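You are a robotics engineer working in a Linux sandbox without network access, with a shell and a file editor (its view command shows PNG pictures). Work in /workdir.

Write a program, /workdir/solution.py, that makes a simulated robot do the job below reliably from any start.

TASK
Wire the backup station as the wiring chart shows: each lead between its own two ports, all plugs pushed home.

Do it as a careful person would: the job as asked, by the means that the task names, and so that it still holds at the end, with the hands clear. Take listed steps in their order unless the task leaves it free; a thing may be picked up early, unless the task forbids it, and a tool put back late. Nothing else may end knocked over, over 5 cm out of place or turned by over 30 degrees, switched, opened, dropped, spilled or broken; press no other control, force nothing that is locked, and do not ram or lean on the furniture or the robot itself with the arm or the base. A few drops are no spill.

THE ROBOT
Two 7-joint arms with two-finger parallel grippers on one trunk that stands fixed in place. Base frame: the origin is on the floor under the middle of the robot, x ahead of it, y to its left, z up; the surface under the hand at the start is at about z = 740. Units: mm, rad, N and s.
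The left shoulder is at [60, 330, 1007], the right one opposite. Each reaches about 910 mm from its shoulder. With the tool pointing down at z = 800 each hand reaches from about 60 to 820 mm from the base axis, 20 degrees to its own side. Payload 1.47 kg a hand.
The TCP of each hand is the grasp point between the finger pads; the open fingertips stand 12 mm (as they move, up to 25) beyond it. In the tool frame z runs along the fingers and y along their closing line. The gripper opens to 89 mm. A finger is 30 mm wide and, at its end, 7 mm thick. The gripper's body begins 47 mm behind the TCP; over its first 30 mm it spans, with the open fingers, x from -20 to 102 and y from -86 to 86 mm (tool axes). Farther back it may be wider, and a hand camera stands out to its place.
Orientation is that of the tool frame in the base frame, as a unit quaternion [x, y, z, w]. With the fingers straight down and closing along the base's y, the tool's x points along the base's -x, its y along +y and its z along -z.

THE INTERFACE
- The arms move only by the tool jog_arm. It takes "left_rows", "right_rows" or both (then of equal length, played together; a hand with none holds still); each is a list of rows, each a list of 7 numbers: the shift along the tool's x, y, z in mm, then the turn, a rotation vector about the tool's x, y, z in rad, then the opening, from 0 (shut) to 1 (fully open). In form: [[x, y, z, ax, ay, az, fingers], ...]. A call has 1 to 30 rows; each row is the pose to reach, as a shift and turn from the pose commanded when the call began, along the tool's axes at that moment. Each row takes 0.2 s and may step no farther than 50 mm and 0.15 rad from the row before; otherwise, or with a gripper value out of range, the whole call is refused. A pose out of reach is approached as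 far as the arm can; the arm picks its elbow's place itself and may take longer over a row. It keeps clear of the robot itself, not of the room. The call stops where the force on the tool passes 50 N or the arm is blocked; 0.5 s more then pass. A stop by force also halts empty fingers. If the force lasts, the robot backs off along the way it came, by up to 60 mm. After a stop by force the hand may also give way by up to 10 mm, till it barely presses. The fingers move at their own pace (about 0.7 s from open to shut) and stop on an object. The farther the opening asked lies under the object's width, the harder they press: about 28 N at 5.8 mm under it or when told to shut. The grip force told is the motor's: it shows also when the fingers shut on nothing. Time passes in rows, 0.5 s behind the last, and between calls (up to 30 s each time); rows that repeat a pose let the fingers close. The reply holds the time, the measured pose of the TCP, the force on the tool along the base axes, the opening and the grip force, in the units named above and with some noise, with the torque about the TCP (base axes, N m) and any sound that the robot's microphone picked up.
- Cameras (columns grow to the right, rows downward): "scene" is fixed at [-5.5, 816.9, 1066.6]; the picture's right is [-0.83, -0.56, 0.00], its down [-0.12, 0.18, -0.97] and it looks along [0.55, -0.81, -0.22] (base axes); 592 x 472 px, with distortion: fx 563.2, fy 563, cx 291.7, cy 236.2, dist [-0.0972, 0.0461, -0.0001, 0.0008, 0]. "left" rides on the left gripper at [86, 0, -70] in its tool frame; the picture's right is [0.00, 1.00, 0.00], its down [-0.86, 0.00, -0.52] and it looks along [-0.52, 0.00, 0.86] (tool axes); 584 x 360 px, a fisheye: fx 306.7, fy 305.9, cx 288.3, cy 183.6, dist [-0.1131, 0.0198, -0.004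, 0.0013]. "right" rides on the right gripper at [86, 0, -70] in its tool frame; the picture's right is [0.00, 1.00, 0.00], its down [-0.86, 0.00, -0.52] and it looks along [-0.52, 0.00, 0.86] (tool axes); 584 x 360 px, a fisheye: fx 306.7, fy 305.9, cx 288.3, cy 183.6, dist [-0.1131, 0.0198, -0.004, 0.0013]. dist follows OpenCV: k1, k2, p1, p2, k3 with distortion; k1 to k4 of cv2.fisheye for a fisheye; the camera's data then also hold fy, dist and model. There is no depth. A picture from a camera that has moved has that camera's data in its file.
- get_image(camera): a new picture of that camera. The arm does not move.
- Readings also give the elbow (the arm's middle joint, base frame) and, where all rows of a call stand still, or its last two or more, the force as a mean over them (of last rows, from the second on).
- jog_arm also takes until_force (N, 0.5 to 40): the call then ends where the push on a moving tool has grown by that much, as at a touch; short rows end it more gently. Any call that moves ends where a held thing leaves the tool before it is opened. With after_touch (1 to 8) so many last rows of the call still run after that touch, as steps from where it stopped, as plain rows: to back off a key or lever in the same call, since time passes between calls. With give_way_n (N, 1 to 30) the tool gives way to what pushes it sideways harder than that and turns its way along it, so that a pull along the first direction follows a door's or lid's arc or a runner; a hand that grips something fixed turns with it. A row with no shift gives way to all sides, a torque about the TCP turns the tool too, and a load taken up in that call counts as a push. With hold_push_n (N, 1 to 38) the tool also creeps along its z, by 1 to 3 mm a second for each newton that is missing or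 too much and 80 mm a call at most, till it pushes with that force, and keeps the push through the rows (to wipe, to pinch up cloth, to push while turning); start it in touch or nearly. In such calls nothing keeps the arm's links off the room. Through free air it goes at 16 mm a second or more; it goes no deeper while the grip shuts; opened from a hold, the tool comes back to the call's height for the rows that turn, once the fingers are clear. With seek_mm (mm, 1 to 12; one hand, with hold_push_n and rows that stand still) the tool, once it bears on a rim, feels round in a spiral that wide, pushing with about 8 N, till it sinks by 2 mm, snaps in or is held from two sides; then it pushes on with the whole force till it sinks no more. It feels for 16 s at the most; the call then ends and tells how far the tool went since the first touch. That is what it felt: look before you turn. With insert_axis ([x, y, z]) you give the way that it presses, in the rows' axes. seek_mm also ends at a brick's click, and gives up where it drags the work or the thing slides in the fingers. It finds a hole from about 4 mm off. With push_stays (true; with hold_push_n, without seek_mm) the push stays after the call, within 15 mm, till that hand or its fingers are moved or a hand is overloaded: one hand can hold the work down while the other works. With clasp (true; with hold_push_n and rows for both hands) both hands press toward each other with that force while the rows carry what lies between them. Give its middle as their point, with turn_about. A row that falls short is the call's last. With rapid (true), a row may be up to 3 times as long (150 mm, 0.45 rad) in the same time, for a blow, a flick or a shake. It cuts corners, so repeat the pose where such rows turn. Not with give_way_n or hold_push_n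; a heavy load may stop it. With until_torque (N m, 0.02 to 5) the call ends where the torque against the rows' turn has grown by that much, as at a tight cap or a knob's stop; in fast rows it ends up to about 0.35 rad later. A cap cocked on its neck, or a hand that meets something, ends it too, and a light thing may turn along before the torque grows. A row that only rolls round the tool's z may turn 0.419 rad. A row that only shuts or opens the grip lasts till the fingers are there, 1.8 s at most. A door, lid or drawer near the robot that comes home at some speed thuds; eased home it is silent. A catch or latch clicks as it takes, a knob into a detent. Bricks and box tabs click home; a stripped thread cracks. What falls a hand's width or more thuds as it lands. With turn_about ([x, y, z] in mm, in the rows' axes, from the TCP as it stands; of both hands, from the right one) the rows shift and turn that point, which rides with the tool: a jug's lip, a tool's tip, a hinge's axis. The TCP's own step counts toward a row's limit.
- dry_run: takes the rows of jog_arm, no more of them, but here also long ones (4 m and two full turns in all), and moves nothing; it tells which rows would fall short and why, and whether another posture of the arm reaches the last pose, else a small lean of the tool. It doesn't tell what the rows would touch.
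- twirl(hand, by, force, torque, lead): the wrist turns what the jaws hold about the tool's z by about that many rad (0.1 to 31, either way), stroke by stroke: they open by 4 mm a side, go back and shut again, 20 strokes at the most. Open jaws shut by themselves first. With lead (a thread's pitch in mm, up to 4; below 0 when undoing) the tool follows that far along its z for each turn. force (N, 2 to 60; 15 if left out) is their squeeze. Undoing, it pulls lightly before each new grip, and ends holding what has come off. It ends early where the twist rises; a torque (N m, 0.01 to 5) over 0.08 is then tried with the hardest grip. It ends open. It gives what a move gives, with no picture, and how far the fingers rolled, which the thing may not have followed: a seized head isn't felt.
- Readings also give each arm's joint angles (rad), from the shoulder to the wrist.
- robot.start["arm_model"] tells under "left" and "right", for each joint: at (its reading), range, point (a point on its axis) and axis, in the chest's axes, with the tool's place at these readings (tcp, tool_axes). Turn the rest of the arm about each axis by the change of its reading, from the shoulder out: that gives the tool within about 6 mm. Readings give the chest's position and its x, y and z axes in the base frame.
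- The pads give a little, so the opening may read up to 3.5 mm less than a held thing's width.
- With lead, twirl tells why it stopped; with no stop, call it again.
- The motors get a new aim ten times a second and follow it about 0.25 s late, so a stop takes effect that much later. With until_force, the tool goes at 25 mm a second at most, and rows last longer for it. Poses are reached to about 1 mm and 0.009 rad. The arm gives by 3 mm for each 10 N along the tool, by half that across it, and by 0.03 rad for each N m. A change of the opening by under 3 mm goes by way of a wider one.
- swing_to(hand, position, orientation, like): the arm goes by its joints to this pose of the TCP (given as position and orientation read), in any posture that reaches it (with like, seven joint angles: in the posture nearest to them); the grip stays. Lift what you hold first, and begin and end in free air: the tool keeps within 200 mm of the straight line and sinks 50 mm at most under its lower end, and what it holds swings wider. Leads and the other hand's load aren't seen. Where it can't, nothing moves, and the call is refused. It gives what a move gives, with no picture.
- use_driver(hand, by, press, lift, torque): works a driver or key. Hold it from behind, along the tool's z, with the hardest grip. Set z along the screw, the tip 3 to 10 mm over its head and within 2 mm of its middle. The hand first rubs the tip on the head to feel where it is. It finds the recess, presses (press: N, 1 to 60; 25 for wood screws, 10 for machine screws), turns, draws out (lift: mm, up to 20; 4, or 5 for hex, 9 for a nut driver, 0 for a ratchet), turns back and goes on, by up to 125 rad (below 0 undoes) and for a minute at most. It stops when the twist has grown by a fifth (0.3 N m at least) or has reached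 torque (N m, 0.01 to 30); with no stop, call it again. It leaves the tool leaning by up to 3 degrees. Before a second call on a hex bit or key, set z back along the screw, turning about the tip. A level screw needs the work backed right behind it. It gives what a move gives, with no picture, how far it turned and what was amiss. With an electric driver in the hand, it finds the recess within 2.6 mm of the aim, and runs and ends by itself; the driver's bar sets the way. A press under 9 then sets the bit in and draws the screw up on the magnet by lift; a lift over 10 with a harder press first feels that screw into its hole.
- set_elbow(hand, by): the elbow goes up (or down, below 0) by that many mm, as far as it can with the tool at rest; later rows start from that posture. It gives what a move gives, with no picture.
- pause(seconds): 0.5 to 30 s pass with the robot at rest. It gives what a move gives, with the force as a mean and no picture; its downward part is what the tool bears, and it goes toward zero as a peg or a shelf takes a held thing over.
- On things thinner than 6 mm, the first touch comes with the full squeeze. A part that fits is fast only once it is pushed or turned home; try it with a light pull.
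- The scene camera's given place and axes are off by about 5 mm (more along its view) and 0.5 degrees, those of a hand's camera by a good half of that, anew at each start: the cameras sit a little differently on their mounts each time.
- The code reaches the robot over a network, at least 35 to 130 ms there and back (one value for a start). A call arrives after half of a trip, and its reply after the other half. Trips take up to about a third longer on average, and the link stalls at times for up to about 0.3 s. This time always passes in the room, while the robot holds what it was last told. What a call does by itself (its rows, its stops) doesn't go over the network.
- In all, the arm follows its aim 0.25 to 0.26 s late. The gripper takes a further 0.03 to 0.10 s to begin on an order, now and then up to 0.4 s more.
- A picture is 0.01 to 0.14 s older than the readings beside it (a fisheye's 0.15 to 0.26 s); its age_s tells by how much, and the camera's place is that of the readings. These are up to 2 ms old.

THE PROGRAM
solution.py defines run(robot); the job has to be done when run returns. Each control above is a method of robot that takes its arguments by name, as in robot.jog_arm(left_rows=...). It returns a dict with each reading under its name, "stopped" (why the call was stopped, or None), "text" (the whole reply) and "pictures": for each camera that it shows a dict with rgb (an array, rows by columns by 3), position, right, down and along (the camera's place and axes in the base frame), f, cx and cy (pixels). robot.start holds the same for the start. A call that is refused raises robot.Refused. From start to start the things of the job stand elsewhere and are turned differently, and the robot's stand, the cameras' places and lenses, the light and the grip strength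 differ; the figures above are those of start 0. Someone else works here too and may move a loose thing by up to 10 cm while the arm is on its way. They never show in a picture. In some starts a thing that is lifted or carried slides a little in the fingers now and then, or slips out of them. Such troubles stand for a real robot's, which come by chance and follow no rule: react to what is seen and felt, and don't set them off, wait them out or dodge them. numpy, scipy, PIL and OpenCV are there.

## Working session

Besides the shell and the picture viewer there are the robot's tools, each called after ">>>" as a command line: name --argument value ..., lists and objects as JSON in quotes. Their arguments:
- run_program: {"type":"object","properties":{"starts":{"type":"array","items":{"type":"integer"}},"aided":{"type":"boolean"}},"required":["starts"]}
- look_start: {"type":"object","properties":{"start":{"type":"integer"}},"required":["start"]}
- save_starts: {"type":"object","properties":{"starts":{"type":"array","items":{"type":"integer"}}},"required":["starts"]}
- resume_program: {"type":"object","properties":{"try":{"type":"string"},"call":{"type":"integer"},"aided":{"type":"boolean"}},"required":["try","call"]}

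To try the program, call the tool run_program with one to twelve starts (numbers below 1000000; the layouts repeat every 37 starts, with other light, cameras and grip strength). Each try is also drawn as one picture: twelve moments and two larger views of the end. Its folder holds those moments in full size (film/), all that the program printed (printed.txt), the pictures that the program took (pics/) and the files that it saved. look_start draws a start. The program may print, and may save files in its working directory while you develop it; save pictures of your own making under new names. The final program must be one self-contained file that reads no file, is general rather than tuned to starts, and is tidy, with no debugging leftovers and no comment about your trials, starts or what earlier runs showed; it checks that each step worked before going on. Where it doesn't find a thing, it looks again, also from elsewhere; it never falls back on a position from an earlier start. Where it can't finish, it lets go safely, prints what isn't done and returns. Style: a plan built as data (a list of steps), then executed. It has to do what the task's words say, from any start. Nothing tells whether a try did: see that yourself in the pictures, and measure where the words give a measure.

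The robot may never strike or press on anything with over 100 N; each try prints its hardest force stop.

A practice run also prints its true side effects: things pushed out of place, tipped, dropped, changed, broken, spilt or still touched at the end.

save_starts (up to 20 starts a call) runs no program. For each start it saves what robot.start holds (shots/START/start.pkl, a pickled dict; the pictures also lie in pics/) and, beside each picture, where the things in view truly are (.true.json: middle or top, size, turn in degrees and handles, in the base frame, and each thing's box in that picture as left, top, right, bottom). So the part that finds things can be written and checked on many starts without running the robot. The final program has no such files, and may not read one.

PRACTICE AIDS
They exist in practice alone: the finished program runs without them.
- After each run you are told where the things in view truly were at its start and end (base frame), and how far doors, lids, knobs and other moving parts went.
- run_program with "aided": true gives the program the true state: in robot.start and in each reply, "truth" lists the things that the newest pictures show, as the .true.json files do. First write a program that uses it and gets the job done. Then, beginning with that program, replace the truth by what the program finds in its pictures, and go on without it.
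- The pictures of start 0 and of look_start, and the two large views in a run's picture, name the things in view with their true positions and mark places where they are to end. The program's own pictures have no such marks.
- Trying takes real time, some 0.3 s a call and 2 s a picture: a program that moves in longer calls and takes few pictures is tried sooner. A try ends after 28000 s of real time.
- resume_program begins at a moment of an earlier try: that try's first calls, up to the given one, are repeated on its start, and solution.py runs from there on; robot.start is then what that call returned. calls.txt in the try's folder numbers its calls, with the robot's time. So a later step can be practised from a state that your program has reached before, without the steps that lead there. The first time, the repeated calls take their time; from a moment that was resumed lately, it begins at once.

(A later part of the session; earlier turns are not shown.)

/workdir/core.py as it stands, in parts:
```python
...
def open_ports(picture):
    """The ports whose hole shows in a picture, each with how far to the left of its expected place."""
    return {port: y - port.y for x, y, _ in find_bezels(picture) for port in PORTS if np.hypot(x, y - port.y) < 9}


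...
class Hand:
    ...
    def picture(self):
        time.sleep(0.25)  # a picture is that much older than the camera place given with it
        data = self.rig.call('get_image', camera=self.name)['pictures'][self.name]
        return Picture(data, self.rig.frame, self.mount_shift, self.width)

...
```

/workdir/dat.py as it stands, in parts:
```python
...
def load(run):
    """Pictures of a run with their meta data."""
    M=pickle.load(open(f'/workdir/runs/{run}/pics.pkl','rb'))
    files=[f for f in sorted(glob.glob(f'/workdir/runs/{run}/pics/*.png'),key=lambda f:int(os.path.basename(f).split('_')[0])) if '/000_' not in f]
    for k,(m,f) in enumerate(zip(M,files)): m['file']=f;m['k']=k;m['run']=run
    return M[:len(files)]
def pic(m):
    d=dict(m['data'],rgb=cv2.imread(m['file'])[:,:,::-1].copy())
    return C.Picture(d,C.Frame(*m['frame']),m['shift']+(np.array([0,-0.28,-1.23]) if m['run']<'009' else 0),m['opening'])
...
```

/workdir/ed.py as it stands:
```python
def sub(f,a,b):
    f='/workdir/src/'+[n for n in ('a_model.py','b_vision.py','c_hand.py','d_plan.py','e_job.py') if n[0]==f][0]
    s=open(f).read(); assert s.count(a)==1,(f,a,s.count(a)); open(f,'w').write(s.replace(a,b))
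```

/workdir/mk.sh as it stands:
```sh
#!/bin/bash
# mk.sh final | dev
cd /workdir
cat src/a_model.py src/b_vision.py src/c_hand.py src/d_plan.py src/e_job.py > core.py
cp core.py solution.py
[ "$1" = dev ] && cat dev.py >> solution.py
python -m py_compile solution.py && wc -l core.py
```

```bash
cd /workdir && cat src/c_hand.py src/d_plan.py
```

```text
# ---------------------------------------------------------------- moving a hand

class Setback(Exception):
    """Something went wrong with a step, which may be tried again."""


class Pose(namedtuple('Pose', 'at yaw pitch roll', defaults=(0, 0, 0))):
    """A pose of the TCP. The yaw counts on past a full turn, as the wrist winds; pitch points the fingers ahead."""

    @property
    def axes(self):
        return Rotation.from_euler('ZXY', [self.yaw, self.roll, -self.pitch], degrees=True).as_matrix() @ FINGERS_DOWN

    def moved(self, shift):
        return self._replace(at=self.at + shift)

    def at_height(self, z):
        return self.moved(UP * (z - self.at[2]))


def path(start, goals, step, turn=8):
    """Poses in small steps from a start through some goals."""
    poses = []
    for goal in goals:
        first, last = (np.r_[pose.at, pose[1:]] for pose in (start, goal))
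        count = int(max(np.linalg.norm((last - first)[:3]) / step, abs(last - first)[3:].sum() / turn)) + 1
        poses += [Pose(row[:3], *row[3:]) for row in np.linspace(first, last, count + 1)[1:]]
        start = goal
    return poses


class Rig:
    """The robot, its newest readings and the frame in which they are told."""

    def __init__(self, robot):
        self.robot, self.reply, self.frame = robot, dict(robot.start), Frame()

    def call(self, control, **arguments):
        try:
            self.reply.update(getattr(self.robot, control)(**arguments))
        except self.robot.Refused as refusal:
            raise Setback(f'{control} was refused: {refusal}') from refusal
        return self.reply


class Hand:
    """One arm with its gripper and camera."""

    def __init__(self, rig, name):
        self.rig, self.name = rig, name
        self.side = 1 if name == 'left' else -1
        self.shoulder = rig.reply['chest position'] + SHOULDER * (1, self.side, 1)
        self.opening = min(self.width, FULL_OPENING)
        self.mount_shift = find_mount_shift(Picture(rig.reply['pictures'][name], rig.frame, opening=self.width))
        self.aim = Pose(np.zeros(3), self.side * (np.degrees(self._read('joint angles')[6]) + 160))
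        self.aim = self.pose

    def _read(self, what):
        return np.array(self.rig.reply[f'{self.name}_{what}'], float)

    @property
    def width(self):
        return float(self._read('grip_width'))

    @property
    def force(self):
        return self._read('contact_force') @ self.rig.frame.axes

    @property
    def pose(self):
        axes = self.rig.frame.axes.T @ Rotation.from_quat(self._read('orientation')).as_matrix()
        yaw, roll, lean = Rotation.from_matrix(axes @ FINGERS_DOWN).as_euler('ZXY', degrees=True)
        return Pose(self.rig.frame.point(self._read('position')), self.aim.yaw + wrap(yaw - self.aim.yaw), -lean, roll)

    def picture(self):
        time.sleep(0.25)  # a picture is that much older than the camera place given with it
        data = self.rig.call('get_image', camera=self.name)['pictures'][self.name]
        return Picture(data, self.rig.frame, self.mount_shift, self.width)

    def strain(self, pose):
        """How near a pose is to the limits of the arm's length and of its wrist: 0 well within, infinite beyond."""
        fingers, outward = pose.axes[:, 2], pose.at - self.rig.frame.point(self.shoulder)
        flange = outward - 247 * fingers
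        stretch = np.hypot(flange @ fingers, np.linalg.norm(np.cross(flange, fingers)) - 76)
        twist = self.side * (pose.yaw - np.degrees(np.arctan2(outward[1], outward[0])))
        margins = np.array([(645 - stretch) / 35, (twist + 38) / 18, (393 - twist) / 18])
        return 30 * np.maximum(0, 1 - margins).sum() if margins.min() > 0 else np.inf

    def effort(self, pose):
        return self.strain(pose) + abs(pose.yaw - self.aim.yaw) / 40

    def windings(self, pose):
        """The pose in each winding of the wrist that may reach it."""
        poses = [pose._replace(yaw=wrap(pose.yaw) + turns * 360) for turns in (-1, 0, 1)]
        return [pose for pose in poses if self.strain(pose) < np.inf]

    def can_follow(self, goals):
        """Whether the arm reaches these poses in turn, as far as rotation vectors can tell the way."""
        poses = itertools.takewhile(lambda pose: abs(pose.yaw - self.aim.yaw) < 300, path(self.aim, goals, 400, 40))
        return 'short' not in self.rig.call('dry_run', **self._rows(poses))['text']

    def _rows(self, poses):
        back, turn, rows = self.aim.axes.T, np.zeros(3), []
        for pose in poses:
            short = Rotation.from_matrix(back @ pose.axes).as_rotvec()
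            long = short * (1 - 2 * np.pi / (np.linalg.norm(short) + 1e-9))
            turn = long if np.linalg.norm(long - turn) < np.linalg.norm(short - turn) and short.any() else short
            rows.append(np.r_[back @ (pose.at - self.aim.at), turn, self.opening / FULL_OPENING].tolist())
        return {f'{self.name}_rows': rows}

    def jog(self, poses, **options):
        """Runs through some poses in one call; tells whether the hand got to the last."""
        stopped = self.rig.call('jog_arm', **self._rows(poses), **options)['stopped']
        self.aim, goal = poses[len(poses) // 2], poses[-1]
        reached = self.pose
        arrived = (not stopped and np.linalg.norm(reached.at - goal.at) < 5
                   and abs(np.subtract(reached[1:], goal[1:])).max() < 2.5)
        self.aim = goal if arrived else reached
        return arrived

    def move(self, goal, step=45, **options):
        """Goes straight to a pose; tells whether the hand got there."""
        poses = path(self.aim, [goal], step)
        return all(self.jog(poses[first:first + 20], **options) for first in range(0, len(poses), 20))

    def go(self, *goals, step=45):
        """Goes through some poses, which it has to reach."""
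        for goal in goals:
            if not (self.move(goal, step) or not self.rig.reply['stopped'] and self.move(goal, step)):
                raise Setback(f'the {self.name} hand fell short: {self.rig.reply["stopped"] or "out of reach"}')

    def settle(self):
        """Takes out what the hand stands off its aim."""
        goal = self.aim
        if np.linalg.norm(self.pose.at - goal.at) > 1.6:
            self.aim = self.pose
            self.go(goal)

    def set_opening(self, opening):
        self.opening = opening
        self.jog([self.aim] * 2)


# ---------------------------------------------------------------- planning ways and grips

TRAVEL_HEIGHTS = (95, 135, 175, 215)
FLOOR = 0.8  # what is left between the fingertips and the table at a grip
# Turns of the hand against the plug, each with its cost and its best pitch. Only 0 can go on to a port.
TURNS = {0: (0, 8), 180: (12, 8), 90: (10, 20), -90: (10, 20), 35: (40, 14), -35: (40, 14), 60: (45, 20), -60: (45, 20)}
PITCHES = (2, 8, 14, 20, 27)
OVERREACH = np.array([12, 0, 0])  # how far beyond its home an arm must reach to push a plug there

Grip = namedtuple('Grip', 'hand pose turn opening home')


@functools.lru_cache
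def hand_points(opening):
    """Points all through the hand, in the tool's frame."""
    return np.vstack([corners(*[np.linspace(a, b, int(abs(b - a) / 11) + 2) for a, b in box])
                      for box in finger_boxes(opening) + HAND_BOXES])


def clearance(pose, opening, boxes):
    """The least room between the hand and some boxes; below 0 where it runs into them."""
    points = pose.at + hand_points(round(opening)) @ pose.axes.T
    spans = np.array(boxes + [WALL], float)[:, None]
    return np.maximum(spans[..., 0] - points, points - spans[..., 1]).max(2).min()


def route(start, goal, opening, boxes):
    """A way up, across and down, as low as the boxes allow."""
    room = min(18, 2 + 0.3 * np.linalg.norm((goal.at - start.at)[:2]) + 0.2 * abs(goal.yaw - start.yaw))
    for height in TRAVEL_HEIGHTS:
        above = [pose.at_height(max(height, pose.at[2])) for pose in (start, goal)]
        if all(clearance(pose, opening, boxes) > room for pose in above[:1] + path(above[0], above[1:], 25, 20)):
            break
    rise = above[:1] if above[0].at[2] > start.at[2] + 1 else []
    return rise + above[1:] + ([goal] if above[1].at[2] > goal.at[2] else [])


def viewpoints(x, y):
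    """Poses, each with a cost, from which a hand's camera looks over the table round a spot."""
    for yaw, pitch in itertools.product((0, 35, -35), (0, 18)):
        pose = Pose(np.zeros(3), yaw, pitch)
        eye = (x, y, 0) + 295 * (UP - np.tan(np.radians(26 + 0.7 * pitch)) * heading(yaw))
        yield abs(yaw) / 2 + pitch, pose.moved(eye - pose.axes @ EYE)


def seated(colour, port):
    """A plug as it stands when pushed home."""
    return Plug(colour, np.array([-port.kind.length / 2, port.y, PORT_HEIGHT]))


def seated_box(port):
    half = port.kind.width / 2
    return (-port.kind.length - SLEEVE, 0), (port.y - half, port.y + half), (PORT_HEIGHT - 7, PORT_HEIGHT + 7)


def span_across(plug, turn):
    """The plug's extent along the closing line of a hand that is turned against it."""
    return abs(heading(turn)) @ (plug.kind.width, plug.kind.length, 0)


def grip_pose(plug, turn, pitch, back):
    """The pose in which the fingertips stand beside a plug, a little behind its middle and then farther back."""
    pose = Pose(np.zeros(3), plug.yaw + turn, pitch)
    tips = corners((-15, 15), (0,), (finger_length(20),)) @ pose.axes.T
    middle = plug.at - (back + (4 if plug.kind.round else 5.5)) * heading(pose.yaw)
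    return pose._replace(at=np.append((middle - tips.mean(0))[:2], FLOOR - tips[:, 2].min()))


def pose_to_bring(plug, grip, target, roll=0):
    """The pose that brings a plug, taken in a grip pose, to where a target plug stands."""
    in_hand = grip.axes.T @ (plug.at - grip.at) * (1, 0, 1)
    pose = Pose(target.at, grip.yaw + wrap(target.yaw - plug.yaw), grip.pitch, roll)
    return pose.moved(-pose.axes @ in_hand)


def grips(hands, plug, port, boxes, turns=TURNS):
    """All ways to take a plug, each with a cost; one with a home pose can go straight on to the port."""
    found = []
    for turn, pitch, back in itertools.product(turns, PITCHES, (0, 3)):
        if back and turn % 180 == 0:
            continue
        pose, opening = grip_pose(plug, turn, pitch, back), span_across(plug, turn) + 10
        room = min(clearance(pose.moved(UP * lift), opening, boxes) for lift in (0, 30, 60))
        if room < 0.5:
            continue
        cost = TURNS[turn][0] + abs(pitch - TURNS[turn][1]) + 3 * back + 4 * max(0, 9 - room)
        rolls = () if turn or not port else (0, 15, -15, 30, -30) if plug.kind.round else (0,)
        homes = [pose_to_bring(plug, pose, seated(plug.colour, port), roll) for roll in rolls]
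        homes = [(home, abs(home.roll) + 2 * max(0, pitch - 14) + 4 * max(0, 5 - room))
                 for home in homes if (room := clearance(home, opening, FIXTURES)) > 0]
        for hand in hands:
            for start in hand.windings(pose):
                grip, effort = Grip(hand, start, turn, opening, None), cost + hand.effort(start)
                found.append((effort, grip))
                found += [(effort + home_cost + hand.strain(end.moved(OVERREACH)), grip._replace(home=end))
                          for home, home_cost in homes for end in hand.windings(home) if abs(end.yaw - start.yaw) < 200]
    return [(cost, grip) for cost, grip in found if cost < np.inf]


def direct_cost(hands, plug, port, boxes):
    """What the best grip costs that takes a plug as it points, and straight on to the port if one is given."""
    return min((cost for cost, grip in grips(hands, plug, port, boxes, [0]) if grip.home or not port), default=np.inf)


def landings(view, plug, grip, boxes):
    """Ways for the fingers to get beside a plug: a cost, an opening, and how far ahead of the grip they come down.

    From there they slide along the plug, which pushes away a cable that lies across it.
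    """
    itself = np.zeros(view.valid.shape, np.uint8)
    for points in plug.parts:
        view.draw(itself, points)
    around = 1 - cv2.dilate(itself, disc(2))
    middle = (grip.pose.at + grip.pose.axes[:, 2] * finger_length(20))[:2] - view.corner
    ahead, aside = heading(grip.pose.yaw), heading(grip.pose.yaw + 90)

    def under_fingers(image, half, first, last):
        across = np.arange(half - 1.5, half + 8)
        cells = middle + corners(np.arange(first, last), np.r_[across, -across]) @ [ahead[:2], aside[:2]]
        return map_coordinates(image * around, cells.T, order=1).sum()

    found = []
    for wider, shift in itertools.product((0, -3, 6, 14), (0,) if grip.turn % 180 else range(-70, 71, 10)):
        opening = grip.opening + wider
        if (wider or shift) and min(clearance(grip.pose.moved(along * ahead + UP * lift), opening, boxes)
                                    for along in (0, shift / 2, shift) for lift in (0, 30, 60)) < 3:
            continue
        cost = under_fingers(view.clutter, opening / 2, shift - 16, shift + 21) + 0.6 * abs(wider)
        if shift:
            own_cable = ramp(view.maps[plug.colour], 0.3, 0.9)
            cost += 25 + abs(shift) / 5 + under_fingers(own_cable, opening / 2, min(shift, 0) - 16, max(shift, 0) + 16) / 3
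        found.append((cost, opening, shift))
    return found


def lead_order(chart, sightings):
    """The leads from right to left, unless another order leaves fewer loose plugs under wired cables."""
    ports = {colour: [port.y for port in PORTS if chart[port] == colour] for colour in LEADS}

    def covered(wired, loose):
        bight = (-230, np.mean(ports[wired]) - 15)
        cable = np.vstack([np.linspace((-30, y), bight, 30) for y in ports[wired]])
        grasps = [(plug.at - 6 * heading(plug.yaw))[:2] for plug in sightings[loose][:2]]
        return sum(1 - ramp(np.linalg.norm(cable - at, axis=1).min(), 20, 55) for at in grasps)

    costs = {(first, later): covered(first, later) + 0.2 * (sum(ports[first]) > sum(ports[later]))
             for first, later in itertools.permutations(LEADS, 2)}
    return min(itertools.permutations(LEADS), key=lambda order: sum(map(costs.get, itertools.combinations(order, 2))))
```

```bash
cd /workdir && cat src/b_vision.py
```

```text
# ---------------------------------------------------------------- pictures

class Frame:
    """The station's frame as it stands in the robot's base frame."""

    def __init__(self, origin=(0, 0, TABLE_Z), yaw=0.):
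        self.origin, self.yaw = np.array(origin, float), yaw
        self.axes = Rotation.from_euler('z', yaw, degrees=True).as_matrix()

    def point(self, base_point):
        return (np.asarray(base_point, float) - self.origin) @ self.axes

    def to_base(self, point):
        return self.origin + self.axes @ point


class Picture:
    """A camera's picture with its lens and place in a frame."""

    def __init__(self, data, frame, mount_shift=(0, 0, 0), opening=FULL_OPENING):
        self.rgb, self.opening = data['rgb'], opening
        left, _, right = np.linalg.svd([data['right'], data['down'], data['along']])
        self.axes = left @ right @ frame.axes
        self.tool_axes = self.axes.T @ EYE_AXES
        self.tcp = frame.point(data['position']) - self.tool_axes @ EYE
        self.eye = frame.point(data['position']) + np.asarray(mount_shift) @ self.axes
        self.focus = np.array([data['f'], data.get('fy', data['f'])])
        self.centre = np.array([data['cx'], data['cy']])
        self.dist = np.array(data['dist'], float)
        self.fisheye = data['model'] == 'fisheye'

    def _bend(self, angle):
        return np.polyval([*self.dist[3::-1], 1], angle * angle)

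    def pixels(self, points):
        """Where points appear in a hand camera's picture."""
        seen = (points - self.eye) @ self.axes.T
        off_axis = np.hypot(seen[..., 0], seen[..., 1]) + 1e-9
        angle = np.arctan2(off_axis, seen[..., 2])
        return self.centre + self.focus * seen[..., :2] * (angle * self._bend(angle) / off_axis)[..., None]

    def ray(self, pixel):
        flat = (np.asarray(pixel, float) - self.centre) / self.focus
        if not self.fisheye:
            flat = cv2.undistortPoints(flat.reshape(1, 1, 2), np.eye(3), self.dist).ravel()
            return np.append(flat, 1) @ self.axes
        angle = radius = np.linalg.norm(flat) + 1e-9
        for _ in range(15):
            angle = radius / self._bend(angle)
        return np.append(flat * np.sin(angle) / radius, np.cos(angle)) @ self.axes

    def onto_plane(self, points, z):
        """Where points appear to lie on a level plane, as seen from the camera."""
        sight = points - self.eye
        return self.eye[:2] + sight[:, :2] * ((z - self.eye[2]) / np.minimum(sight[:, 2], -5))[:, None]

    def sample(self, points):
        """The colours at a grid of points, and which of the points the picture covers."""
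        at = self.pixels(points).astype(np.float32)
        rows, columns = self.rgb.shape[:2]
        covered = ((at > 1) & (at < [columns - 2, rows - 2])).all(-1)
        covered &= np.linalg.norm((at - self.centre) / self.focus, axis=-1) < 0.92
        return cv2.remap(self.rgb.astype(np.float32), at[..., 0], at[..., 1], cv2.INTER_LINEAR), covered


def find_mount_shift(picture):
    """How far a hand camera sits off its nominal place, from the outline of the open fingers."""
    half = picture.opening / 2 + 0.5
    outline = [((15, half + 2.5, 11.4), (15, half + 6, 11.4), (0, 0, 1), 6),
               ((11, half, 12.1), (-12, half, 12.1), (0, -1, 0), 12),
               ((-15, half, 7), (-15, half, -24), (0, -1, 0), 14),
               ((15, half + 7.2, 10), (15, half + 7.2, -3), (0, 1, 0), 10)]
    points, normals = [], []
    for side, (first, last, outward, count) in itertools.product((-1, 1), outline):
        to_frame = picture.tool_axes * [1, side, 1]
        edge = picture.tcp + np.linspace(first, last, count) @ to_frame.T
        at = picture.pixels(edge)
        normal = (at[-1] - at[0])[::-1] * [1, -1] / np.linalg.norm(at[-1] - at[0])
        normal *= np.sign(normal @ (picture.pixels(edge[0] + to_frame @ outward) - at[0]))
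        points.append(edge)
        normals += [normal] * count
    points, normals = np.vstack(points), np.array(normals)
    bright = cv2.GaussianBlur(picture.rgb.max(2).astype(np.float32), (0, 0), 0.8)
    best = np.zeros(3)
    for step, reach, gap in ((1, 11, 2), (0.4, 4, 1.2), (0.15, 4, 1)):
        shifts = best + corners(*[np.arange(-reach, reach + 1) * step] * 3)
        at = picture.pixels(points - (shifts @ picture.axes)[:, None])
        outer, inner = (map_coordinates(bright, (at + s * normals).T[::-1], order=1, mode='nearest')
                        for s in (gap, -gap))
        best = shifts[(np.sign(outer - inner) * np.sqrt(abs(outer - inner))).mean(0).argmax()]
    return best


def find_bezels(picture):
    """The light plates with a dark hole in their middle, taken to be at the ports' height: x, y and a weight."""
    grey = cv2.resize(picture.rgb.min(2), None, fx=2, fy=2, interpolation=cv2.INTER_CUBIC)
    found = []
    for level in (30, 40, 52, 65, 80, 100, 120, 145, 170):
        outlines, tree = cv2.findContours((grey > level).astype(np.uint8), cv2.RETR_CCOMP, cv2.CHAIN_APPROX_NONE)
        for index, outline in enumerate(outlines):
            parent = tree[0][index][3]
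            if parent < 0 or len(outline) < 8:
                continue
            hole, plate = cv2.moments(outline), cv2.moments(outlines[parent])
            if hole['m00'] < 5 or not 0.03 < hole['m00'] / plate['m00'] < 0.35:
                continue
            hole_at, plate_at = (np.array([m['m10'], m['m01']]) / m['m00'] for m in (hole, plate))
            if (np.linalg.norm(hole_at - plate_at) > 0.15 * np.sqrt(plate['m00'])
                    or plate['m00'] < 0.85 * cv2.contourArea(cv2.convexHull(outlines[parent]))):
                continue
            ray = picture.ray(plate_at / 2 - 0.25)
            if ray[2] > -0.1:
                continue
            sight = ray * (PORT_HEIGHT - picture.eye[2]) / ray[2]
            place = (picture.eye + sight)[:2]
            area = plate['m00'] / 4 * (sight @ sight) / picture.focus.prod()
            if 100 < area < 700 and all(np.linalg.norm(place - other[:2]) > 8 for other in found):
                found.append(np.append(place, (100 * ray[2] / np.linalg.norm(sight)) ** 4))
    return found


def open_ports(picture):
    """The ports whose hole shows in a picture, each with how far to the left of its expected place."""
    return {port: y - port.y for x, y, _ in find_bezels(picture) for port in PORTS if np.hypot(x, y - port.y) < 9}


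def fit_row(bezels):
    """Fits the row of ports to bezels: its middle, its yaw, and how many of the ports were seen."""
    places, weights = np.reshape(bezels, (-1, 3))[:, :2], np.reshape(bezels, (-1, 3))[:, 2]
    offsets = np.array([port.y for port in PORTS])
    spans = offsets[:, None] - offsets
    best_score, best_gaps = 0, None
    for first, second in itertools.permutations(places, 2):
        span = np.linalg.norm(first - second)
        if span < 90 or first[1] < second[1]:
            continue
        for index in np.nonzero(abs(spans - span) < 8)[0]:
            row = first + (offsets - offsets[index])[:, None] * (first - second) / span
            gaps = np.linalg.norm(row[:, None] - places, axis=2)
            score = (np.maximum(0, 1 - (gaps / 12) ** 2) * weights ** 0.125).max(1).sum()
            if score > best_score:
                best_score, best_gaps = score, gaps
    if best_gaps is None:
        return None, None, 0
    ports, seen = np.nonzero(best_gaps < 12)
    along = np.polyfit(offsets[ports], places[seen], 1, w=np.sqrt(weights[seen]))[0]
    along /= np.linalg.norm(along)
    middle = np.average(places[seen] - offsets[ports, None] * along, axis=0, weights=weights[seen])
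    return middle, np.degrees(np.arctan2(-along[0], along[1])), len(set(ports))


def ramp(value, low, high):
    return np.clip((value - low) / (high - low), 0, 1)


def colour_maps(relative):
    """How much each pixel looks like each lead, from its colour relative to a neutral background."""
    red, green, blue = np.moveaxis(relative, -1, 0)
    most, least = relative.max(-1), relative.min(-1)
    scale = np.maximum(most, 0.45)
    neutral = 1 - ramp((most - least) / scale, 0.25, 0.45)
    return {
        'blue': ramp((blue - red) / scale, 0.2, 0.55),
        'yellow': ramp((np.minimum(red, green) - blue) / scale, 0.17, 0.5),
        'red': ramp((red - np.maximum(green, blue)) / scale, 0.25, 0.6),
        'white': ramp(least, 1.08, 1.32) * neutral,
        'black': (1 - ramp(most, 0.45, 0.75)) * neutral,
    }


def read_chart(picture):
    """The colour of the lead that the chart draws at each port, or None if it can't be made out."""
    z, y = np.mgrid[195:265, -170:255]
    rgb, _ = picture.sample(np.dstack([np.full_like(y, WALL[0][0]), y, z]))
    maps = colour_maps(rgb / np.maximum(np.median(rgb[:30], axis=(0, 1)), 8))
    maps['white'] = 1 - np.max([value for colour, value in maps.items() if colour != 'white'], axis=0)
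    maps = {colour: cv2.blur(value, (5, 7)) for colour, value in maps.items()}
    readings = []
    for mark_z, shift in itertools.product(range(229, 258, 2), range(-20, 21)):
        cells = [(mark_z - z[0, 0], int(0.458 * port.y + 42.5 + shift - y[0, 0])) for port in PORTS]
        readings.append([max((maps[colour][cell], colour) for colour, kind in LEADS.items() if kind == port.kind)
                         for port, cell in zip(PORTS, cells)])
    clearness, colours = zip(*max(readings, key=lambda marks: sum(value for value, _ in marks)))
    if min(clearness) > 0.5 and all(colours.count(colour) == 2 for colour in LEADS):
        return dict(zip(PORTS, colours))
    return None


@functools.lru_cache
def plug_parts(kind):
    """Corner points of a plug's body, sleeve, first bit of cable and tip; x runs to its tip from the body's middle."""
    turn = np.radians(np.arange(22.5, 360, 45))
    ring = np.c_[np.cos(turn), np.sin(turn)]
    outline = ring * 0.52 if kind.round else corners((-0.5, 0.5), (-0.5, 0.5))
    end = kind.length / 2
    sections = [[(x, outline * (kind.width, kind.height)) for x in (-end, end)],
                [(-end, ring * 3.6), (-end - SLEEVE, ring * 2.8)],
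                [(x, ring * 2.2) for x in (-end - SLEEVE, -end - SLEEVE - 12)],
                [(x, outline * (kind.tip_width, kind.tip_height)) for x in (end, end + kind.tip)]]
    return [np.array([(x, *point) for x, section in part for point in section]) for part in sections]


class Plug(namedtuple('Plug', 'colour at yaw score on_edge', defaults=(0, 0, False))):
    """A plug: the middle of its body, and the way its tip points."""

    @property
    def kind(self):
        return LEADS[self.colour]

    @property
    def parts(self):
        aside = heading(self.yaw + 90)
        axes = np.array([heading(self.yaw), UP, aside] if self.on_edge else [heading(self.yaw), aside, UP])
        lift = UP * self.on_edge * (self.kind.width - self.kind.height) / 2
        return [self.at + lift + points @ axes for points in plug_parts(self.kind)]

    def distance(self, other):
        return np.linalg.norm((self.at - other.at)[:2])


def disc(radius):
    return cv2.getStructuringElement(cv2.MORPH_ELLIPSE, (2 * radius + 1,) * 2)


def slopes(image, blur):
    """An image's gradient, as two channels."""
    smooth = cv2.GaussianBlur(image.astype(np.float32), (0, 0), blur)
    return np.dstack([cv2.Sobel(smooth, cv2.CV_32F, dx, 1 - dx) / 8 for dx in (0, 1)])


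class TopView:
    """The table as seen from above in 1 mm cells, made from one hand picture; rows run along x, columns along y."""

    PLANE = 6
    REACH = 44  # half the size of a plug's template

    def __init__(self, picture, fixed_boxes):
        self.picture = picture
        reach = 1.4 * picture.eye[2]
        self.corner, far = (np.clip(picture.eye[:2] + way * reach, *TABLE.T).astype(int) for way in (-1, 1))
        x, y = np.mgrid[self.corner[0]:far[0], self.corner[1]:far[1]]
        self.rgb, covered = picture.sample(np.dstack([x, y, np.full_like(x, self.PLANE)]))
        hidden = np.zeros(x.shape, np.uint8)
        for box in fixed_boxes:
            self.draw(hidden, corners(*box))
        for box in finger_boxes(picture.opening):
            self.draw(hidden, picture.tcp + corners(*box) @ picture.tool_axes.T)
        near = np.hypot(x - picture.eye[0], y - picture.eye[1]) < reach
        self.valid = covered & near & (cv2.dilate(hidden, disc(3)) == 0)
        maps = colour_maps(self.rgb / self._table_colour())
        self.maps = {colour: (value * self.valid).astype(np.float32) for colour, value in maps.items()}
        self.clutter = ramp(np.max(list(self.maps.values()), axis=0), 0.3, 0.9)

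    def draw(self, image, points, corner=None, scale=1):
        """Fills the outline that a convex solid has in this view."""
        cells = self.picture.onto_plane(points, self.PLANE) - (self.corner if corner is None else corner)
        cells = (cells[:, ::-1] + 0.5) * scale - 0.5
        cv2.fillConvexPoly(image, cv2.convexHull(np.round(cells * 8).astype(np.int32)), 1, shift=3)

    def _table_colour(self):
        """The colour of the bare table at each place, with its light and shade."""
        small, valid = self.rgb[::4, ::4], self.valid[::4, ::4]
        if not valid.any():
            return np.ones(3)
        usual = np.maximum(np.median(small[valid], axis=0), 8)
        relative = small / usual
        bare = (valid & (relative.min(-1) > 0.75 * relative.max(-1))).astype(np.float32)[..., None]
        filler = (cv2.GaussianBlur(small * bare, (0, 0), 4) + 1e-3 * usual) / (
            cv2.GaussianBlur(bare, (0, 0), 4)[..., None] + 1e-3)
        smooth = cv2.medianBlur(np.where(bare > 0, small, filler).astype(np.uint8), 13)
        smooth = cv2.GaussianBlur(smooth.astype(np.float32), (0, 0), 0.7)
        rows, columns = np.indices(self.valid.shape, np.float32) / 4
        return np.maximum(cv2.remap(smooth, columns, rows, cv2.INTER_LINEAR, borderMode=cv2.BORDER_REPLICATE), 8)

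    def patch(self, image, at, reach):
        """A square cut-out round a place, zero beyond the view, and the place of its first cell."""
        first = np.round(at[:2] - self.corner) - reach
        cut = cv2.warpAffine(image, np.array([[1, 0, -first[1]], [0, 1, -first[0]]]), (2 * reach + 1,) * 2)
        return cut, self.corner + first

    def shows(self, at):
        return self.patch(self.valid.astype(np.float32), at, 20)[0].mean() > 0.7

    def evidence(self, colour):
        """Four channels: whether a cell has the colour, the way an edge there leads into it, and that edge's force."""
        own = self.maps[colour]
        others = np.max([value for name, value in self.maps.items() if name != colour], axis=0)
        area = own - (1 - own) * (1 - 0.8 * others) * self.valid
        if colour == 'white':
            edges = slopes(np.log(self.rgb.min(-1) + 8), 0.8) * (1 - cv2.dilate(others, disc(2)))[..., None]
        else:
            edges = 0.3 * slopes(own, 0.8)
        edges *= (self.valid / (np.linalg.norm(edges, axis=-1) + 0.02))[..., None]
        return np.dstack([area, edges, (edges ** 2).sum(-1)]).astype(np.float32)

    def _template(self, plug):
        """What a plug makes of the evidence, weighted so that a perfect match scores about 1."""
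        size = 2 * self.REACH + 1
        corner = np.round(plug.at[:2]) - self.REACH
        body, sleeve, cable, _ = plug.parts
        if plug.colour == 'white':  # its sides are no lighter than the table
            body = body[body[:, 2] > body[:, 2].mean()]
        fine = np.zeros((3 * size, 3 * size), np.uint8)
        for points in (body, sleeve, cable):
            self.draw(fine, points, corner, 3)
        inside = cv2.resize(fine.astype(np.float32), (size, size), interpolation=cv2.INTER_AREA)
        along = np.tensordot(heading(plug.yaw)[:2], np.indices((size, size)), 1)
        back, front = along[inside > 0.5].min(), along[inside > 0.5].max()
        weight = (along > back + 3) * (1 + 1.5 * ramp(along, front - 6, front - 2))
        area = (inside - cv2.GaussianBlur(inside, (0, 0), 4)) * weight
        core = cv2.erode(inside, disc(4))
        edges = slopes(inside, 0.8) * weight[..., None]
        share = 0.25 if plug.colour == 'white' else 0.5
        return np.dstack([share * area / abs(area).sum(), (1 - share) * edges / np.linalg.norm(edges, axis=-1).sum(),
                          -0.45 * core / (core.sum() + 1)]).astype(np.float32)

    def _match(self, evidence, plug, turns, slack):
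        """The best fit among some turns of a plug, each moved within some slack."""
        cut, _ = self.patch(evidence, plug.at, self.REACH + slack)
        scores = np.array([cv2.matchTemplate(cut, self._template(plug._replace(yaw=plug.yaw + turn)), cv2.TM_CCORR)
                           for turn in turns])
        turn, *cell = np.unravel_index(scores.argmax(), scores.shape)
        return plug._replace(at=plug.at + np.append(np.subtract(cell, slack), 0), yaw=wrap(plug.yaw + turns[turn]),
                             score=float(scores.max()) - 0.08 * plug.on_edge)

    def _seeds(self, evidence, colour):
        """Rough places of plugs, from one search of the whole view at half its size."""
        def halved(image):
            return 2 * cv2.GaussianBlur(image, (0, 0), 1)[::2, ::2]

        below = Plug(colour, np.append(self.picture.eye[:2], LEADS[colour].height / 2))
        shapes = [below._replace(yaw=yaw, on_edge=on_edge)
                  for yaw in range(0, 360, 20) for on_edge in {False, not below.kind.round}]
        field = cv2.copyMakeBorder(halved(evidence), *[self.REACH // 2] * 4, cv2.BORDER_CONSTANT)
        scores = np.array([cv2.matchTemplate(field, halved(self._template(shape)), cv2.TM_CCORR) for shape in shapes])
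        best = scores.max(0)
        return [Plug(colour, np.append(self.corner + (2 * row, 2 * column), below.at[2]),
                     shapes[scores[:, row, column].argmax()].yaw, best[row, column])
                for row, column in np.argwhere((best == cv2.dilate(best, disc(7))) & (best > 0.14))]

    def plugs(self, colour):
        """The loose plugs of one colour, the clearest first."""
        evidence = self.evidence(colour)
        found = []
        for seed in clearest(self._seeds(evidence, colour), 14)[:6]:
            turns = [half + turn for half in (0, 180) for turn in (-24, -12, 0, 12, 24)]
            fits = [self._match(evidence, seed._replace(on_edge=on_edge), turns, 16)
                    for on_edge in {False, not seed.kind.round}]
            fits = [self._match(evidence, fit, range(-8, 9, 2), 3) for fit in fits if fit.score > 0.24]
            found += clearest(fits, np.inf)
        return [plug for plug in clearest(found, 14) if plug.score > 0.3]


def clearest(plugs, apart):
    """Plugs by falling score, without those that lie close to a clearer one."""
    kept = []
    for plug in sorted(plugs, key=lambda p: -p.score):
        if all(plug.distance(other) > apart for other in kept):
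            kept.append(plug)
    return kept
```

```bash
cd /workdir && cat dev.py ed.py lg.py st.py dat.py t9.py t10.py kin.py; ls runs runs/010* | head -60
```

```text
# ================================================================ development logging (not part of the final program)
import pickle as _pk, inspect as _ins, sys as _sys, traceback as _tb
_LOG = open('log.txt', 'w'); _PICS = []; _JOB = [None]
def _log(*a):
    print(*a, file=_LOG); _LOG.flush()
def _things(r):
    T = r.get('truth')
    return (T['things'] if isinstance(T, dict) else T) or []
def _f(v):
    if isinstance(v, Plug): return f'{v.colour}@{v.at[:2].round(1)}/{v.yaw:.0f}/s{v.score:.2f}'+'E'*v.on_edge
    if isinstance(v, Port): return v.name
    if isinstance(v, Hand): return v.name
    if isinstance(v, Pose): return f'{v.at.round(1)}y{v.yaw:.0f}p{v.pitch:.0f}r{v.roll:.0f}'
    if isinstance(v, Grip): return f'Grip({v.hand.name} {_f(v.pose)} turn{v.turn} home={_f(v.home)})'
    if isinstance(v, TopView): return 'view'
    if isinstance(v, tuple): return '(' + ','.join(_f(x) for x in v) + ')'
    if isinstance(v, float): return f'{v:.1f}'
    return str(v)[:80]
_N = [0]
_call0 = Rig.call
def _call(self, control, **k):
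    r = _call0(self, control, **k); _N[0] += 1
    if control == 'dry_run':
        if 'short' in r['text']: _log(f'      #{_N[0]} dry', r['text'][:170])
    elif control != 'get_image':
        h = 'left' if 'left_rows' in k else 'right'; H = [x for x in _JOB[0].hands if x.name == h][0]
        extra = [l[:170] for l in r['text'].split('\n') if not l.startswith(('left_', 'right_', 'chest', 'clock')) and 'joints allow' not in l]
        _log(f"      #{_N[0]} t{r['clock']} {h[0]} {_f(H.pose)} F{H.force.round(0)} w{H.width} ez{r[h+'_elbow'][2]:.0f} q7 {r[h+'_joint angles'][6]}", {a: b for a, b in k.items() if 'rows' not in a and a != 'insert_axis'} or '', *extra)
    return r
Rig.call = _call
_pic0 = Hand.picture
def _picture(self):
    p = _pic0(self); J = _JOB[0]
    p.things = _things(self.rig.reply); p.frame = self.rig.frame
    stack = [f.function for f in _ins.stack()[1:12] if not f.function.startswith('_') and f.function != 'wrapped']
    _PICS.append(dict(n=_N[0], hand=self.name, stack=stack, things=p.things, frame=(self.rig.frame.origin, self.rig.frame.yaw), shift=self.mount_shift,
                      opening=self.width, filled=[q.name for q in J.filled], load=J.load and (tuple(J.load[1]), tuple(J.load[2])), target=_T[0] and tuple(_T[0]),
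                      data={a: b for a, b in self.rig.reply['pictures'][self.name].items() if a != 'rgb'}))
    _pk.dump(_PICS, open('pics.pkl', 'wb')); _log(f'      #{_N[0]} PIC {len(_PICS)-1}', stack[:2])
    return p
Hand.picture = _picture
_T = [None]
def _trace(name):
    f = getattr(Job, name)
    def wrapped(self, *a, **k):
        _JOB[0] = self
        if name == 'look_closely': _T[0] = a[0]
        _log(name, *[_f(x) for x in a])
        try: r = f(self, *a, **k)
        except Setback as e: _log('  !!', name, e); raise
        if r is not None: _log('  ->', name, _f(r))
        if name in ('survey', 'feel_table', 'find_station'): _log('  frame', self.rig.frame.origin.round(1), round(self.rig.frame.yaw, 2), {c: [_f(p) for p in v] for c, v in self.sightings.items()} if name == 'survey' else '')
        return r
    setattr(Job, name, wrapped)
for _n in 'find_station read_chart survey feel_table connect search choose_grip look_closely grasp tip_over draw_out put_down insert recover withdraw check_ports'.split():
    if hasattr(Job, _n): _trace(_n)
def sub(f,a,b):
    f='/workdir/src/'+[n for n in ('a_model.py','b_vision.py','c_hand.py','d_plan.py','e_job.py') if n[0]==f][0]
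    s=open(f).read(); assert s.count(a)==1,(f,a,s.count(a)); open(f,'w').write(s.replace(a,b))
import sys,re
# lg.py run pattern before after : compact log excerpts
L=[l.rstrip() for l in open(f'runs/{sys.argv[1]}/log.txt') if ' dry ' not in l]
def short(l):
    l=re.sub(r'stopped in row (\d+) \(\w+ hand\): ',r'STOP\1 ',l);l=re.sub(r'; the commanded.*','',l);l=l.replace('the force on the tool changed by as much as was asked','force').replace("{'until_force': 4}",'G').replace('it sank and bears again, or is held from two sides','sank').replace("'hold_push_n': 20, 'seek_mm': ",'seek')
    l=re.sub(r'the \w+ tool went since the first touch','went',l);l=re.sub(r' +',' ',l);l=re.sub(r' ez\d+ q7 \S+','',l) if len(sys.argv)<6 else l
    return l[:230]
b,a=int(sys.argv[3]),int(sys.argv[4]);last=-1
for i,l in enumerate(L):
    if re.search(sys.argv[2],l):
        if max(i-b,last+1)>last+1 and (a or b): print('...')
        for j in range(max(i-b,last+1),min(len(L),i+a+1)): print(short(L[j]));last=j
import re,glob,sys
# one line per grasp: kind, result
for f in sorted(glob.glob(f'runs/{sys.argv[1]}*/log.txt')):
    L=[l for l in open(f).read().split('\n')]
    out=[]
    for i,l in enumerate(L):
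        if l.startswith('grasp'):
            m=re.match(r'grasp (\w+)@\[\s*(\S+?)\.?\s+(\S+?)\.?\s*\]/(\S+)/s\S+?(E?) Grip\((\w)\w+ .*?\]y(\S+?)p(\S+?)r(\S+) turn(\S+) home=(\S)',l)
            j=i+1
            while j<len(L) and L[j].startswith('      '): j+=1
            nxt=L[j]
            tag=(m[1][0] if m[1]!='black' else 'k')+m[5]+('' if m[10]=='0' else f'[{m[10]}]')+(f'r{m[9]}' if m[9] not in('0','-0') else '')+(f'x{m[2]}' if m[10]!='0' or m[9] not in('0','-0') else '')
            if nxt.startswith('insert'):
                k=j+1
                while k<len(L) and L[k].startswith('      '): k+=1
                n=sum('seek_mm' in x for x in L[j:k])
                tag+=('!ins' if '!!' in L[k] else '+'*n)
            elif '!!' in nxt: tag+='!'+(re.search(r'reads (\S+)',nxt)[1] if 'reads' in nxt else nxt.split()[3])
            else: tag+=':'+nxt[:4]
            out.append(tag)
    print(f[5:].split('/')[0],' '.join(out[:34]))
import core as C, numpy as np, pickle, glob, cv2, os, json
np.set_printoptions(precision=1,suppress=True,linewidth=170)
def load(run):
    """Pictures of a run with their meta data."""
    M=pickle.load(open(f'/workdir/runs/{run}/pics.pkl','rb'))
    files=[f for f in sorted(glob.glob(f'/workdir/runs/{run}/pics/*.png'),key=lambda f:int(os.path.basename(f).split('_')[0])) if '/000_' not in f]
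    for k,(m,f) in enumerate(zip(M,files)): m['file']=f;m['k']=k;m['run']=run
    return M[:len(files)]
def pic(m):
    d=dict(m['data'],rgb=cv2.imread(m['file'])[:,:,::-1].copy())
    return C.Picture(d,C.Frame(*m['frame']),m['shift']+(np.array([0,-0.28,-1.23]) if m['run']<'009' else 0),m['opening'])
def boxes(m): return C.FIXTURES+[C.seated_box(p) for p in C.PORTS if p.name in m['filled']]
def truth(m):
    F=C.Frame(*m['frame'])
    return [(t['name'].split()[0],F.point(t['centre']),C.wrap(t['yaw']+90-F.yaw),t) for t in m['things'] if 'plug' in t['name']]
def sheet(ims,cols=3,name='v/a.png'):
    h=max(i.shape[0] for i in ims);w=max(i.shape[1] for i in ims)
    ims=[cv2.copyMakeBorder(np.ascontiguousarray(i),0,h-i.shape[0],0,w-i.shape[1],0) for i in ims]
    while len(ims)%cols: ims.append(ims[0]*0)
    cv2.imwrite(name,np.vstack([np.hstack(ims[i:i+cols]) for i in range(0,len(ims),cols)]))
def label(im,t):
    im=np.ascontiguousarray(im);cv2.putText(im,t,(3,14),0,0.5,(0,255,255),1);return im
if __name__=='__main__':
    import sys
    ims=[]
    for a in sys.argv[1:]:
        run,ks=a.split(':');M=load(run)
        for k in ks.split(','): ims.append(label(cv2.imread(M[int(k)]['file']),f"{run[4:]} {k} {M[int(k)]['stack'][0]}"))
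    sheet(ims)
from dat import *
import sys
ims=[]
for run in sys.argv[1:]:
    for m in load(run):
        if m['stack'][0]!='look': continue
        p=pic(m);o=[q for q in C.open_ports(p) if q.name in m['filled']]
        for q in o:
            at=p.pixels(np.array([0,q.y,36.]));print(run,m['k'],q.name,at,p.eye)
            im=cv2.imread(m['file']);x,y=at.astype(int)
            c=cv2.copyMakeBorder(im,50,50,50,50,0)[y:y+100,x:x+100]
            ims.append(label(cv2.resize(c,None,fx=4,fy=4,interpolation=cv2.INTER_CUBIC),f"{run} {m['k']}"))
if ims: sheet(ims,4)
import core as C, numpy as np
from kin import Kin
from geo import start
np.set_printoptions(precision=1,suppress=True,linewidth=170)
st=start(0);K=Kin(st,'left');rg=np.random.default_rng(0)
for p in ((450,100,930),(400,0,930),(500,200,930)):
    b=np.degrees(np.arctan2(p[1]-330,p[0]-60));print(p,round(b))
    for tw in (-90,-60,-30,0,30,60,90):
        R=C.Pose(np.zeros(3),b+tw,98).axes;S=[]
        for i in range(60):
            q0=np.array([rg.uniform(-1,2),rg.uniform(-1,1),rg.uniform(-1.5,1.5),2,rg.uniform(-1,1),rg.uniform(-.5,1.5),rg.choice([-2.5,2.5])])
            q,ok=K.ik(np.array(p),R,q0,40)
            if ok and K.fk(q)[2][3][2]>1120 and abs(q[4])<2: S.append(q)
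        S=np.array(S)
        o=''
        for s in(-1,1):
            d=S[S[:,6]*s>0] if len(S) else []
            if len(d):
                m=np.minimum(d-K.rng[:,0],K.rng[:,1]-d).min(1);o+=f' | {len(d)} {d[m.argmax()]}'
            else: o+=' | -'
        print('  ',tw,o)
import numpy as np
from geo import start
from scipy.spatial.transform import Rotation as Rot
from mot import ori
class Kin:
    def __init__(s,st,h):
        m=st['arm_model'][h]; s.at=np.array(m['at']); s.rng=np.array(m['range'])
        C=np.array(st['chest axes']).T; c=np.array(st['chest position'])
        s.pt=np.array(m['point'])@C.T+c; s.ax=np.array(m['axis'])@C.T; s.ax/=np.linalg.norm(s.ax,axis=1)[:,None]
        s.tcp=C@np.array(m['tcp'])+c; s.R=C@np.array(m['tool_axes']).T
    def fk(s,q):
        R=np.eye(3);t=np.zeros(3);pts=[];axs=[]
        for i in range(7):
            pts.append(R@s.pt[i]+t);axs.append(R@s.ax[i])
            Ri=Rot.from_rotvec(s.ax[i]*(q[i]-s.at[i])).as_matrix()
            t=t+R@(s.pt[i]-Ri@s.pt[i]);R=R@Ri
        return R@s.tcp+t,R@s.R,np.array(pts),np.array(axs)
    def ik(s,p,R,q,it=60,lim=True):
        q=np.array(q,float)
        for _ in range(it):
            p0,R0,pts,axs=s.fk(q)
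            e=np.r_[(p-p0)/300,Rot.from_matrix(R@R0.T).as_rotvec()]
            if np.linalg.norm(e)<1e-3: return q,True
            J=np.vstack([np.cross(axs,p0-pts).T/300,axs.T])
            d=J.T@np.linalg.solve(J@J.T+1e-3*np.eye(6),e)
            q=q+d*min(1,0.4/np.abs(d).max())
            if lim: q=np.clip(q,s.rng[:,0],s.rng[:,1])
        return q,False
if __name__=='__main__':
    np.set_printoptions(precision=2,suppress=True,linewidth=150)
    st=start(0);K=Kin(st,'right')
    print(K.fk([2.026, -1.606, -1.452, 2.318, -1.571, 1.602, -3.065])[:3])
    rg=np.random.default_rng(0)
    for p,yaw in [((470,-155,750),90),((520,-200,775),0)]:
        sols=[]
        for i in range(300):
            q,ok=K.ik(np.array(p),ori(yaw),rg.uniform(K.rng[:,0],K.rng[:,1]))
            if ok: sols.append(np.r_[q,K.fk(q)[2][3]])
        sols=np.array(sols); sols=sols[sols[:,-1]>1150]
        print(p,yaw); print(sols[np.argsort(sols[:,6])][::3])
runs:
003_start0
004_start0
005_start0
005_start1
005_start15
006_start10
006_start15
006_start17
006_start6
007_start15
007_start17
007_start6
008_start0
008_start12
008_start15
008_start16
008_start19
008_start24
009_start0
009_start13
009_start16
009_start4
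010_start12
010_start13
010_start15
010_start16
010_start19
010_start20
010_start21
010_start24
010_start26
010_start33
010_start4
010_start7
011_start7

runs/010_start12:
calls.txt
film
film.png
log.txt
pics
pics.pkl
printed.txt
solution.py

runs/010_start13:
calls.txt
film
film.png
log.txt
pics
pics.pkl
printed.txt
solution.py

runs/010_start15:
calls.txt
film
```

```bash
cd /workdir && python lg.py 010_start7 '^feel_table' 0 12; python lg.py 010_start4 '^feel_table' 0 12; python t9.py 010_start15 010_start21
```

```text
...
feel_table
 #12 t30.2 l [-190.6 -59.4 92.4]y-0p-0r-0 F[-0. 0. -0.] w88.9
 #13 t31.5 l [-189.1 -61.2 58.5]y-0p-0r-0 F[ 0. -1. 1.] w30.3
 #14 t33.3 l [-189.5 -60.1 31.7]y-0p-0r-0 F[1. 1. 0.] w30.3 G
 #15 t35.2 l [-189.3 -60.4 27.7]y-0p-0r-0 F[-1. 1. 0.] w30.3 G STOP7 force
 #16 t36.3 l [-188.7 -59.8 95.7]y-0p-0r0 F[ 1. 1. -1.] w30.3
 frame [695.8 -49.5 743.4] -0.02
connect power station 12 V
search black
 -> search black@[-171. -105.]/86/s0.77
choose_grip black@[-171. -105.]/86/s0.77 power station 12 V
 #17 t38.0 l [-189. -59.7 94.6]y-0p-0r-0 F[-1. -0. 0.] w30.3
 #18 t42.3 l [-398.8 546.7 260. ]y35p0r-0 F[ 0. -0. 1.] w30.3
...
feel_table
 #12 t28.8 l [-205.6 -78.8 96. ]y-0p-0r-0 F[-0. -0. 0.] w88.9
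 #13 t30.1 l [-204.9 -77.2 60.7]y-0p-0r-0 F[-0. -0. -0.] w29.5
 #14 t31.9 l [-203.9 -79.8 31.3]y-0p-0r-0 F[1. 1. 0.] w29.5 G
 #15 t34.1 l [-204.1 -79.9 25. ]y-0p-0r-0 F[-0. -0. 0.] w30.1 G STOP8 force
 #16 t35.0 l [-204. -78.3 94.5]y-0p-0r-0 F[-0. -0. -0.] w29.2
 frame [596.5 0.8 740.7] -0.02
connect power station 12 V
search black
 -> search black@[-157. -120.]/118/s0.72
choose_grip black@[-157. -120.]/118/s0.72 power station 12 V
 #17 t37.0 l [-203.5 -79.4 94.8]y-0p-0r-0 F[1. 0. 0.] w29.2
 #18 t41.2 l [-295.8 498. 259. ]y35p-0r0 F[-0. 0. -0.] w29.2
010_start15 31 hub USB 1 [25.1 54.9] [-202.9  168.7  194.8]
010_start21 60 hub USB 2 [300.3 198.3] [-324.1   73.7  291.9]
```

```bash
cd /workdir && python st.py 010; grep -h "50 N\|passed 50\|passes" runs/010*/log.txt | cut -c1-250 | head
```

```text
010_start12 k+ k+ r+ r+ w+ w+ b[-90]x-52:draw b+ b+ y+ y+
010_start13 r[-90]x-43:draw r+ w[-90]x-31:draw r+ k+ k+ w:put_ w:put_ w:put_ w:put_ w:put_ w!ins w:put_ w!ins w+ y+ y!2.6 y+ b+ b+ w[180]x-39!finger w+
010_start15 k+ k+ r[-90]x-46:draw r+ w:draw w:draw r+ w+ w[-90]x-17:draw w+ y+ y+ b+ b+
010_start16 k[-90]x-47:draw k+ r[-90]x-37:draw k+ r+ r+ w+ w+ y+ y+ b+ b+
010_start19 k+ k+ r+ r+ w[-90]x-41:draw w+ w+ y!29.1 y!finger y+ y+ b+ b+
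010_start20 r+ r+ k+ k+ w+ w+ y+ y+ b[-90]x-7:draw b+ b+
010_start21 k[-90]x-46:draw k+ k!ins k+ r[-90]x-73:put_ r+ r+ w+ w+ y+ y+ b[-90]x-4:draw b+ b[-90]x-39!finger bE[-90]x-41:draw bE:tip_ bE:tip_ bE:tip_ bE:tip_ bE:tip_ bE:tip_ bE:tip_ bE:tip_ bE:tip_ bE:tip_
010_start24 r[-90]x-29:draw r+ w[-90]x-43:draw w:draw r!ins r+ k+ k+ w[-90]x-29:draw w:put_ w:put_ w!ins w:put_ w:put_ w!14.7 w:put_ w!ins w!23.6 w+ y+ y+ b[180]x64:draw bE:tip_ bE[-90]x-77!finger b[-90]x-77:put_ bE:tip_ bE:tip_ bE:tip_ bE:tip_ bE:tip_ bE:tip_ w+ b[-90]x-94:put_ b!19.2
010_start26 k+ r[-90]x-57:draw k+ r+ r+ w+ w[90]x-22:draw w+ y+ b[-90]x-62:draw y+ b+ b+
010_start33 r+ r+ k+ k+ w[-90]x-58:draw w+ w+ y+ b:draw y+ b+ b+
010_start4 k+ r[-90]x-48:draw k+ r+ r+ w[-90]x-46:draw w+ w+ y+ y+ b+ b+
010_start7 k!ins k+ k+ r+ r+ w[-90]x-42!0.0 w+ w[-90]x-43!0.1 w[-90]x-34!3.5 y!ins y!finger y+ y+ b[-90]x-56:draw b+ b+
      #425 t716.9 l [-147.2  255.    34.7]y76p8r-0 F[-1.  0.  1.] w2.6 ez1241 q7 -1.101  stops so far: 1, the hardest at 50 N stopped in row 2 (left hand): the force on the tool passed its limit at 50 N (the readings are from after the stop); the com
      #426 t718.1 l [-147.1  255.1   35.2]y76p8r-0 F[0. 0. 2.] w21.6 ez1241 q7 -1.101  stops so far: 1, the hardest at 50 N
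      #427 t719.1 l [-148.9  250.5   73. ]y76p8r-0 F[-0. -0. -0.] w21.6 ez1256 q7 -1.136  stops so far: 1, the hardest at 50 N
      #428 t719.9 l [-149.6  250.7   95.4]y76p8r-0 F[-0.  0.  0.] w21.6 ez1264 q7 -1.162  stops so far: 1, the hardest at 50 N
      #430 t722.9 l [-183.   204.7  225.4]y-0p0r-0 F[ 0. -1. -0.] w21.6 ez1291 q7 -2.613  stops so far: 1, the hardest at 50 N
      #433 t732.9 l [-135.7  260.1  124.8]y62p-0r-0 F[ 0. -0.  0.] w27.0 ez1268 q7 -1.614  stops so far: 1, the hardest at 50 N
      #436 t743.3 l [-153.4  222.2   95.7]y62p8r-0 F[ 0.  0. -0.] w40.6 ez1263 q7 -1.351  stops so far: 1, the hardest at 50 N
      #437 t744.3 l [-154.2  221.9   44.5]y62p8r-0 F[-1.  0.  1.] w40.6 ez1247 q7 -1.288  stops so far: 1, the hardest at 50 N
      #438 t746.8 l [-153.1  223.2   27. ]y62p8r-0 F[-1.  1.  1.] w40.6 ez1239 q7 -1.271 {'until_force': 4} stops so far: 1, the hardest at 50 N
      #439 t749.1 l [-134.1  258.1   27.5]y62p8r-0 F[ 0. -1. -0.] w40.6 ez1237 q7 -1.349 {'until_force': 12} stops so far: 1, the hardest at 50 N
```

```bash
cd /workdir && python - <<'E'
from ed import sub
sub('b','''    grey = cv2.resize(picture.rgb.min(2), None, fx=2, fy=2, interpolation=cv2.INTER_CUBIC)
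    found = []''','''    rgb = cv2.resize(picture.rgb, None, fx=2, fy=2, interpolation=cv2.INTER_CUBIC)
    grey, found = rgb.min(2), []''')
sub('b','''            if (np.linalg.norm(hole_at - plate_at) > 0.15 * np.sqrt(plate['m00'])
''','''            if (np.linalg.norm(hole_at - plate_at) > 0.15 * np.sqrt(plate['m00'])
                    or np.ptp(rgb[round(hole_at[1]), round(hole_at[0])]) > 20 + 0.3 * level
''')
E
./mk.sh dev; python t9.py $(ls runs | grep 010_); cat > t11.py <<'E'
from dat import *
import sys, importlib.util
# count bezels old vs new
src=open('core.py').read().replace("or np.ptp(rgb[round(hole_at[1]), round(hole_at[0])]) > 20 + 0.3 * level","")
ns={};exec(src,ns)
for run in sys.argv[1:]:
    a=b=0
    for m in load(run):
        p=pic(m);a+=len(ns['open_ports'](p));b+=len(C.open_ports(p))
    print(run,a,b)
E
python t11.py $(ls runs | grep 010_)
```

```text
1178 core.py
010_start12 91 91
010_start13 135 135
010_start15 137 136
010_start16 91 91
010_start19 109 109
010_start20 87 87
010_start21 111 110
010_start24 197 197
010_start26 105 105
010_start33 93 93
010_start4 102 102
010_start7 155 153
```

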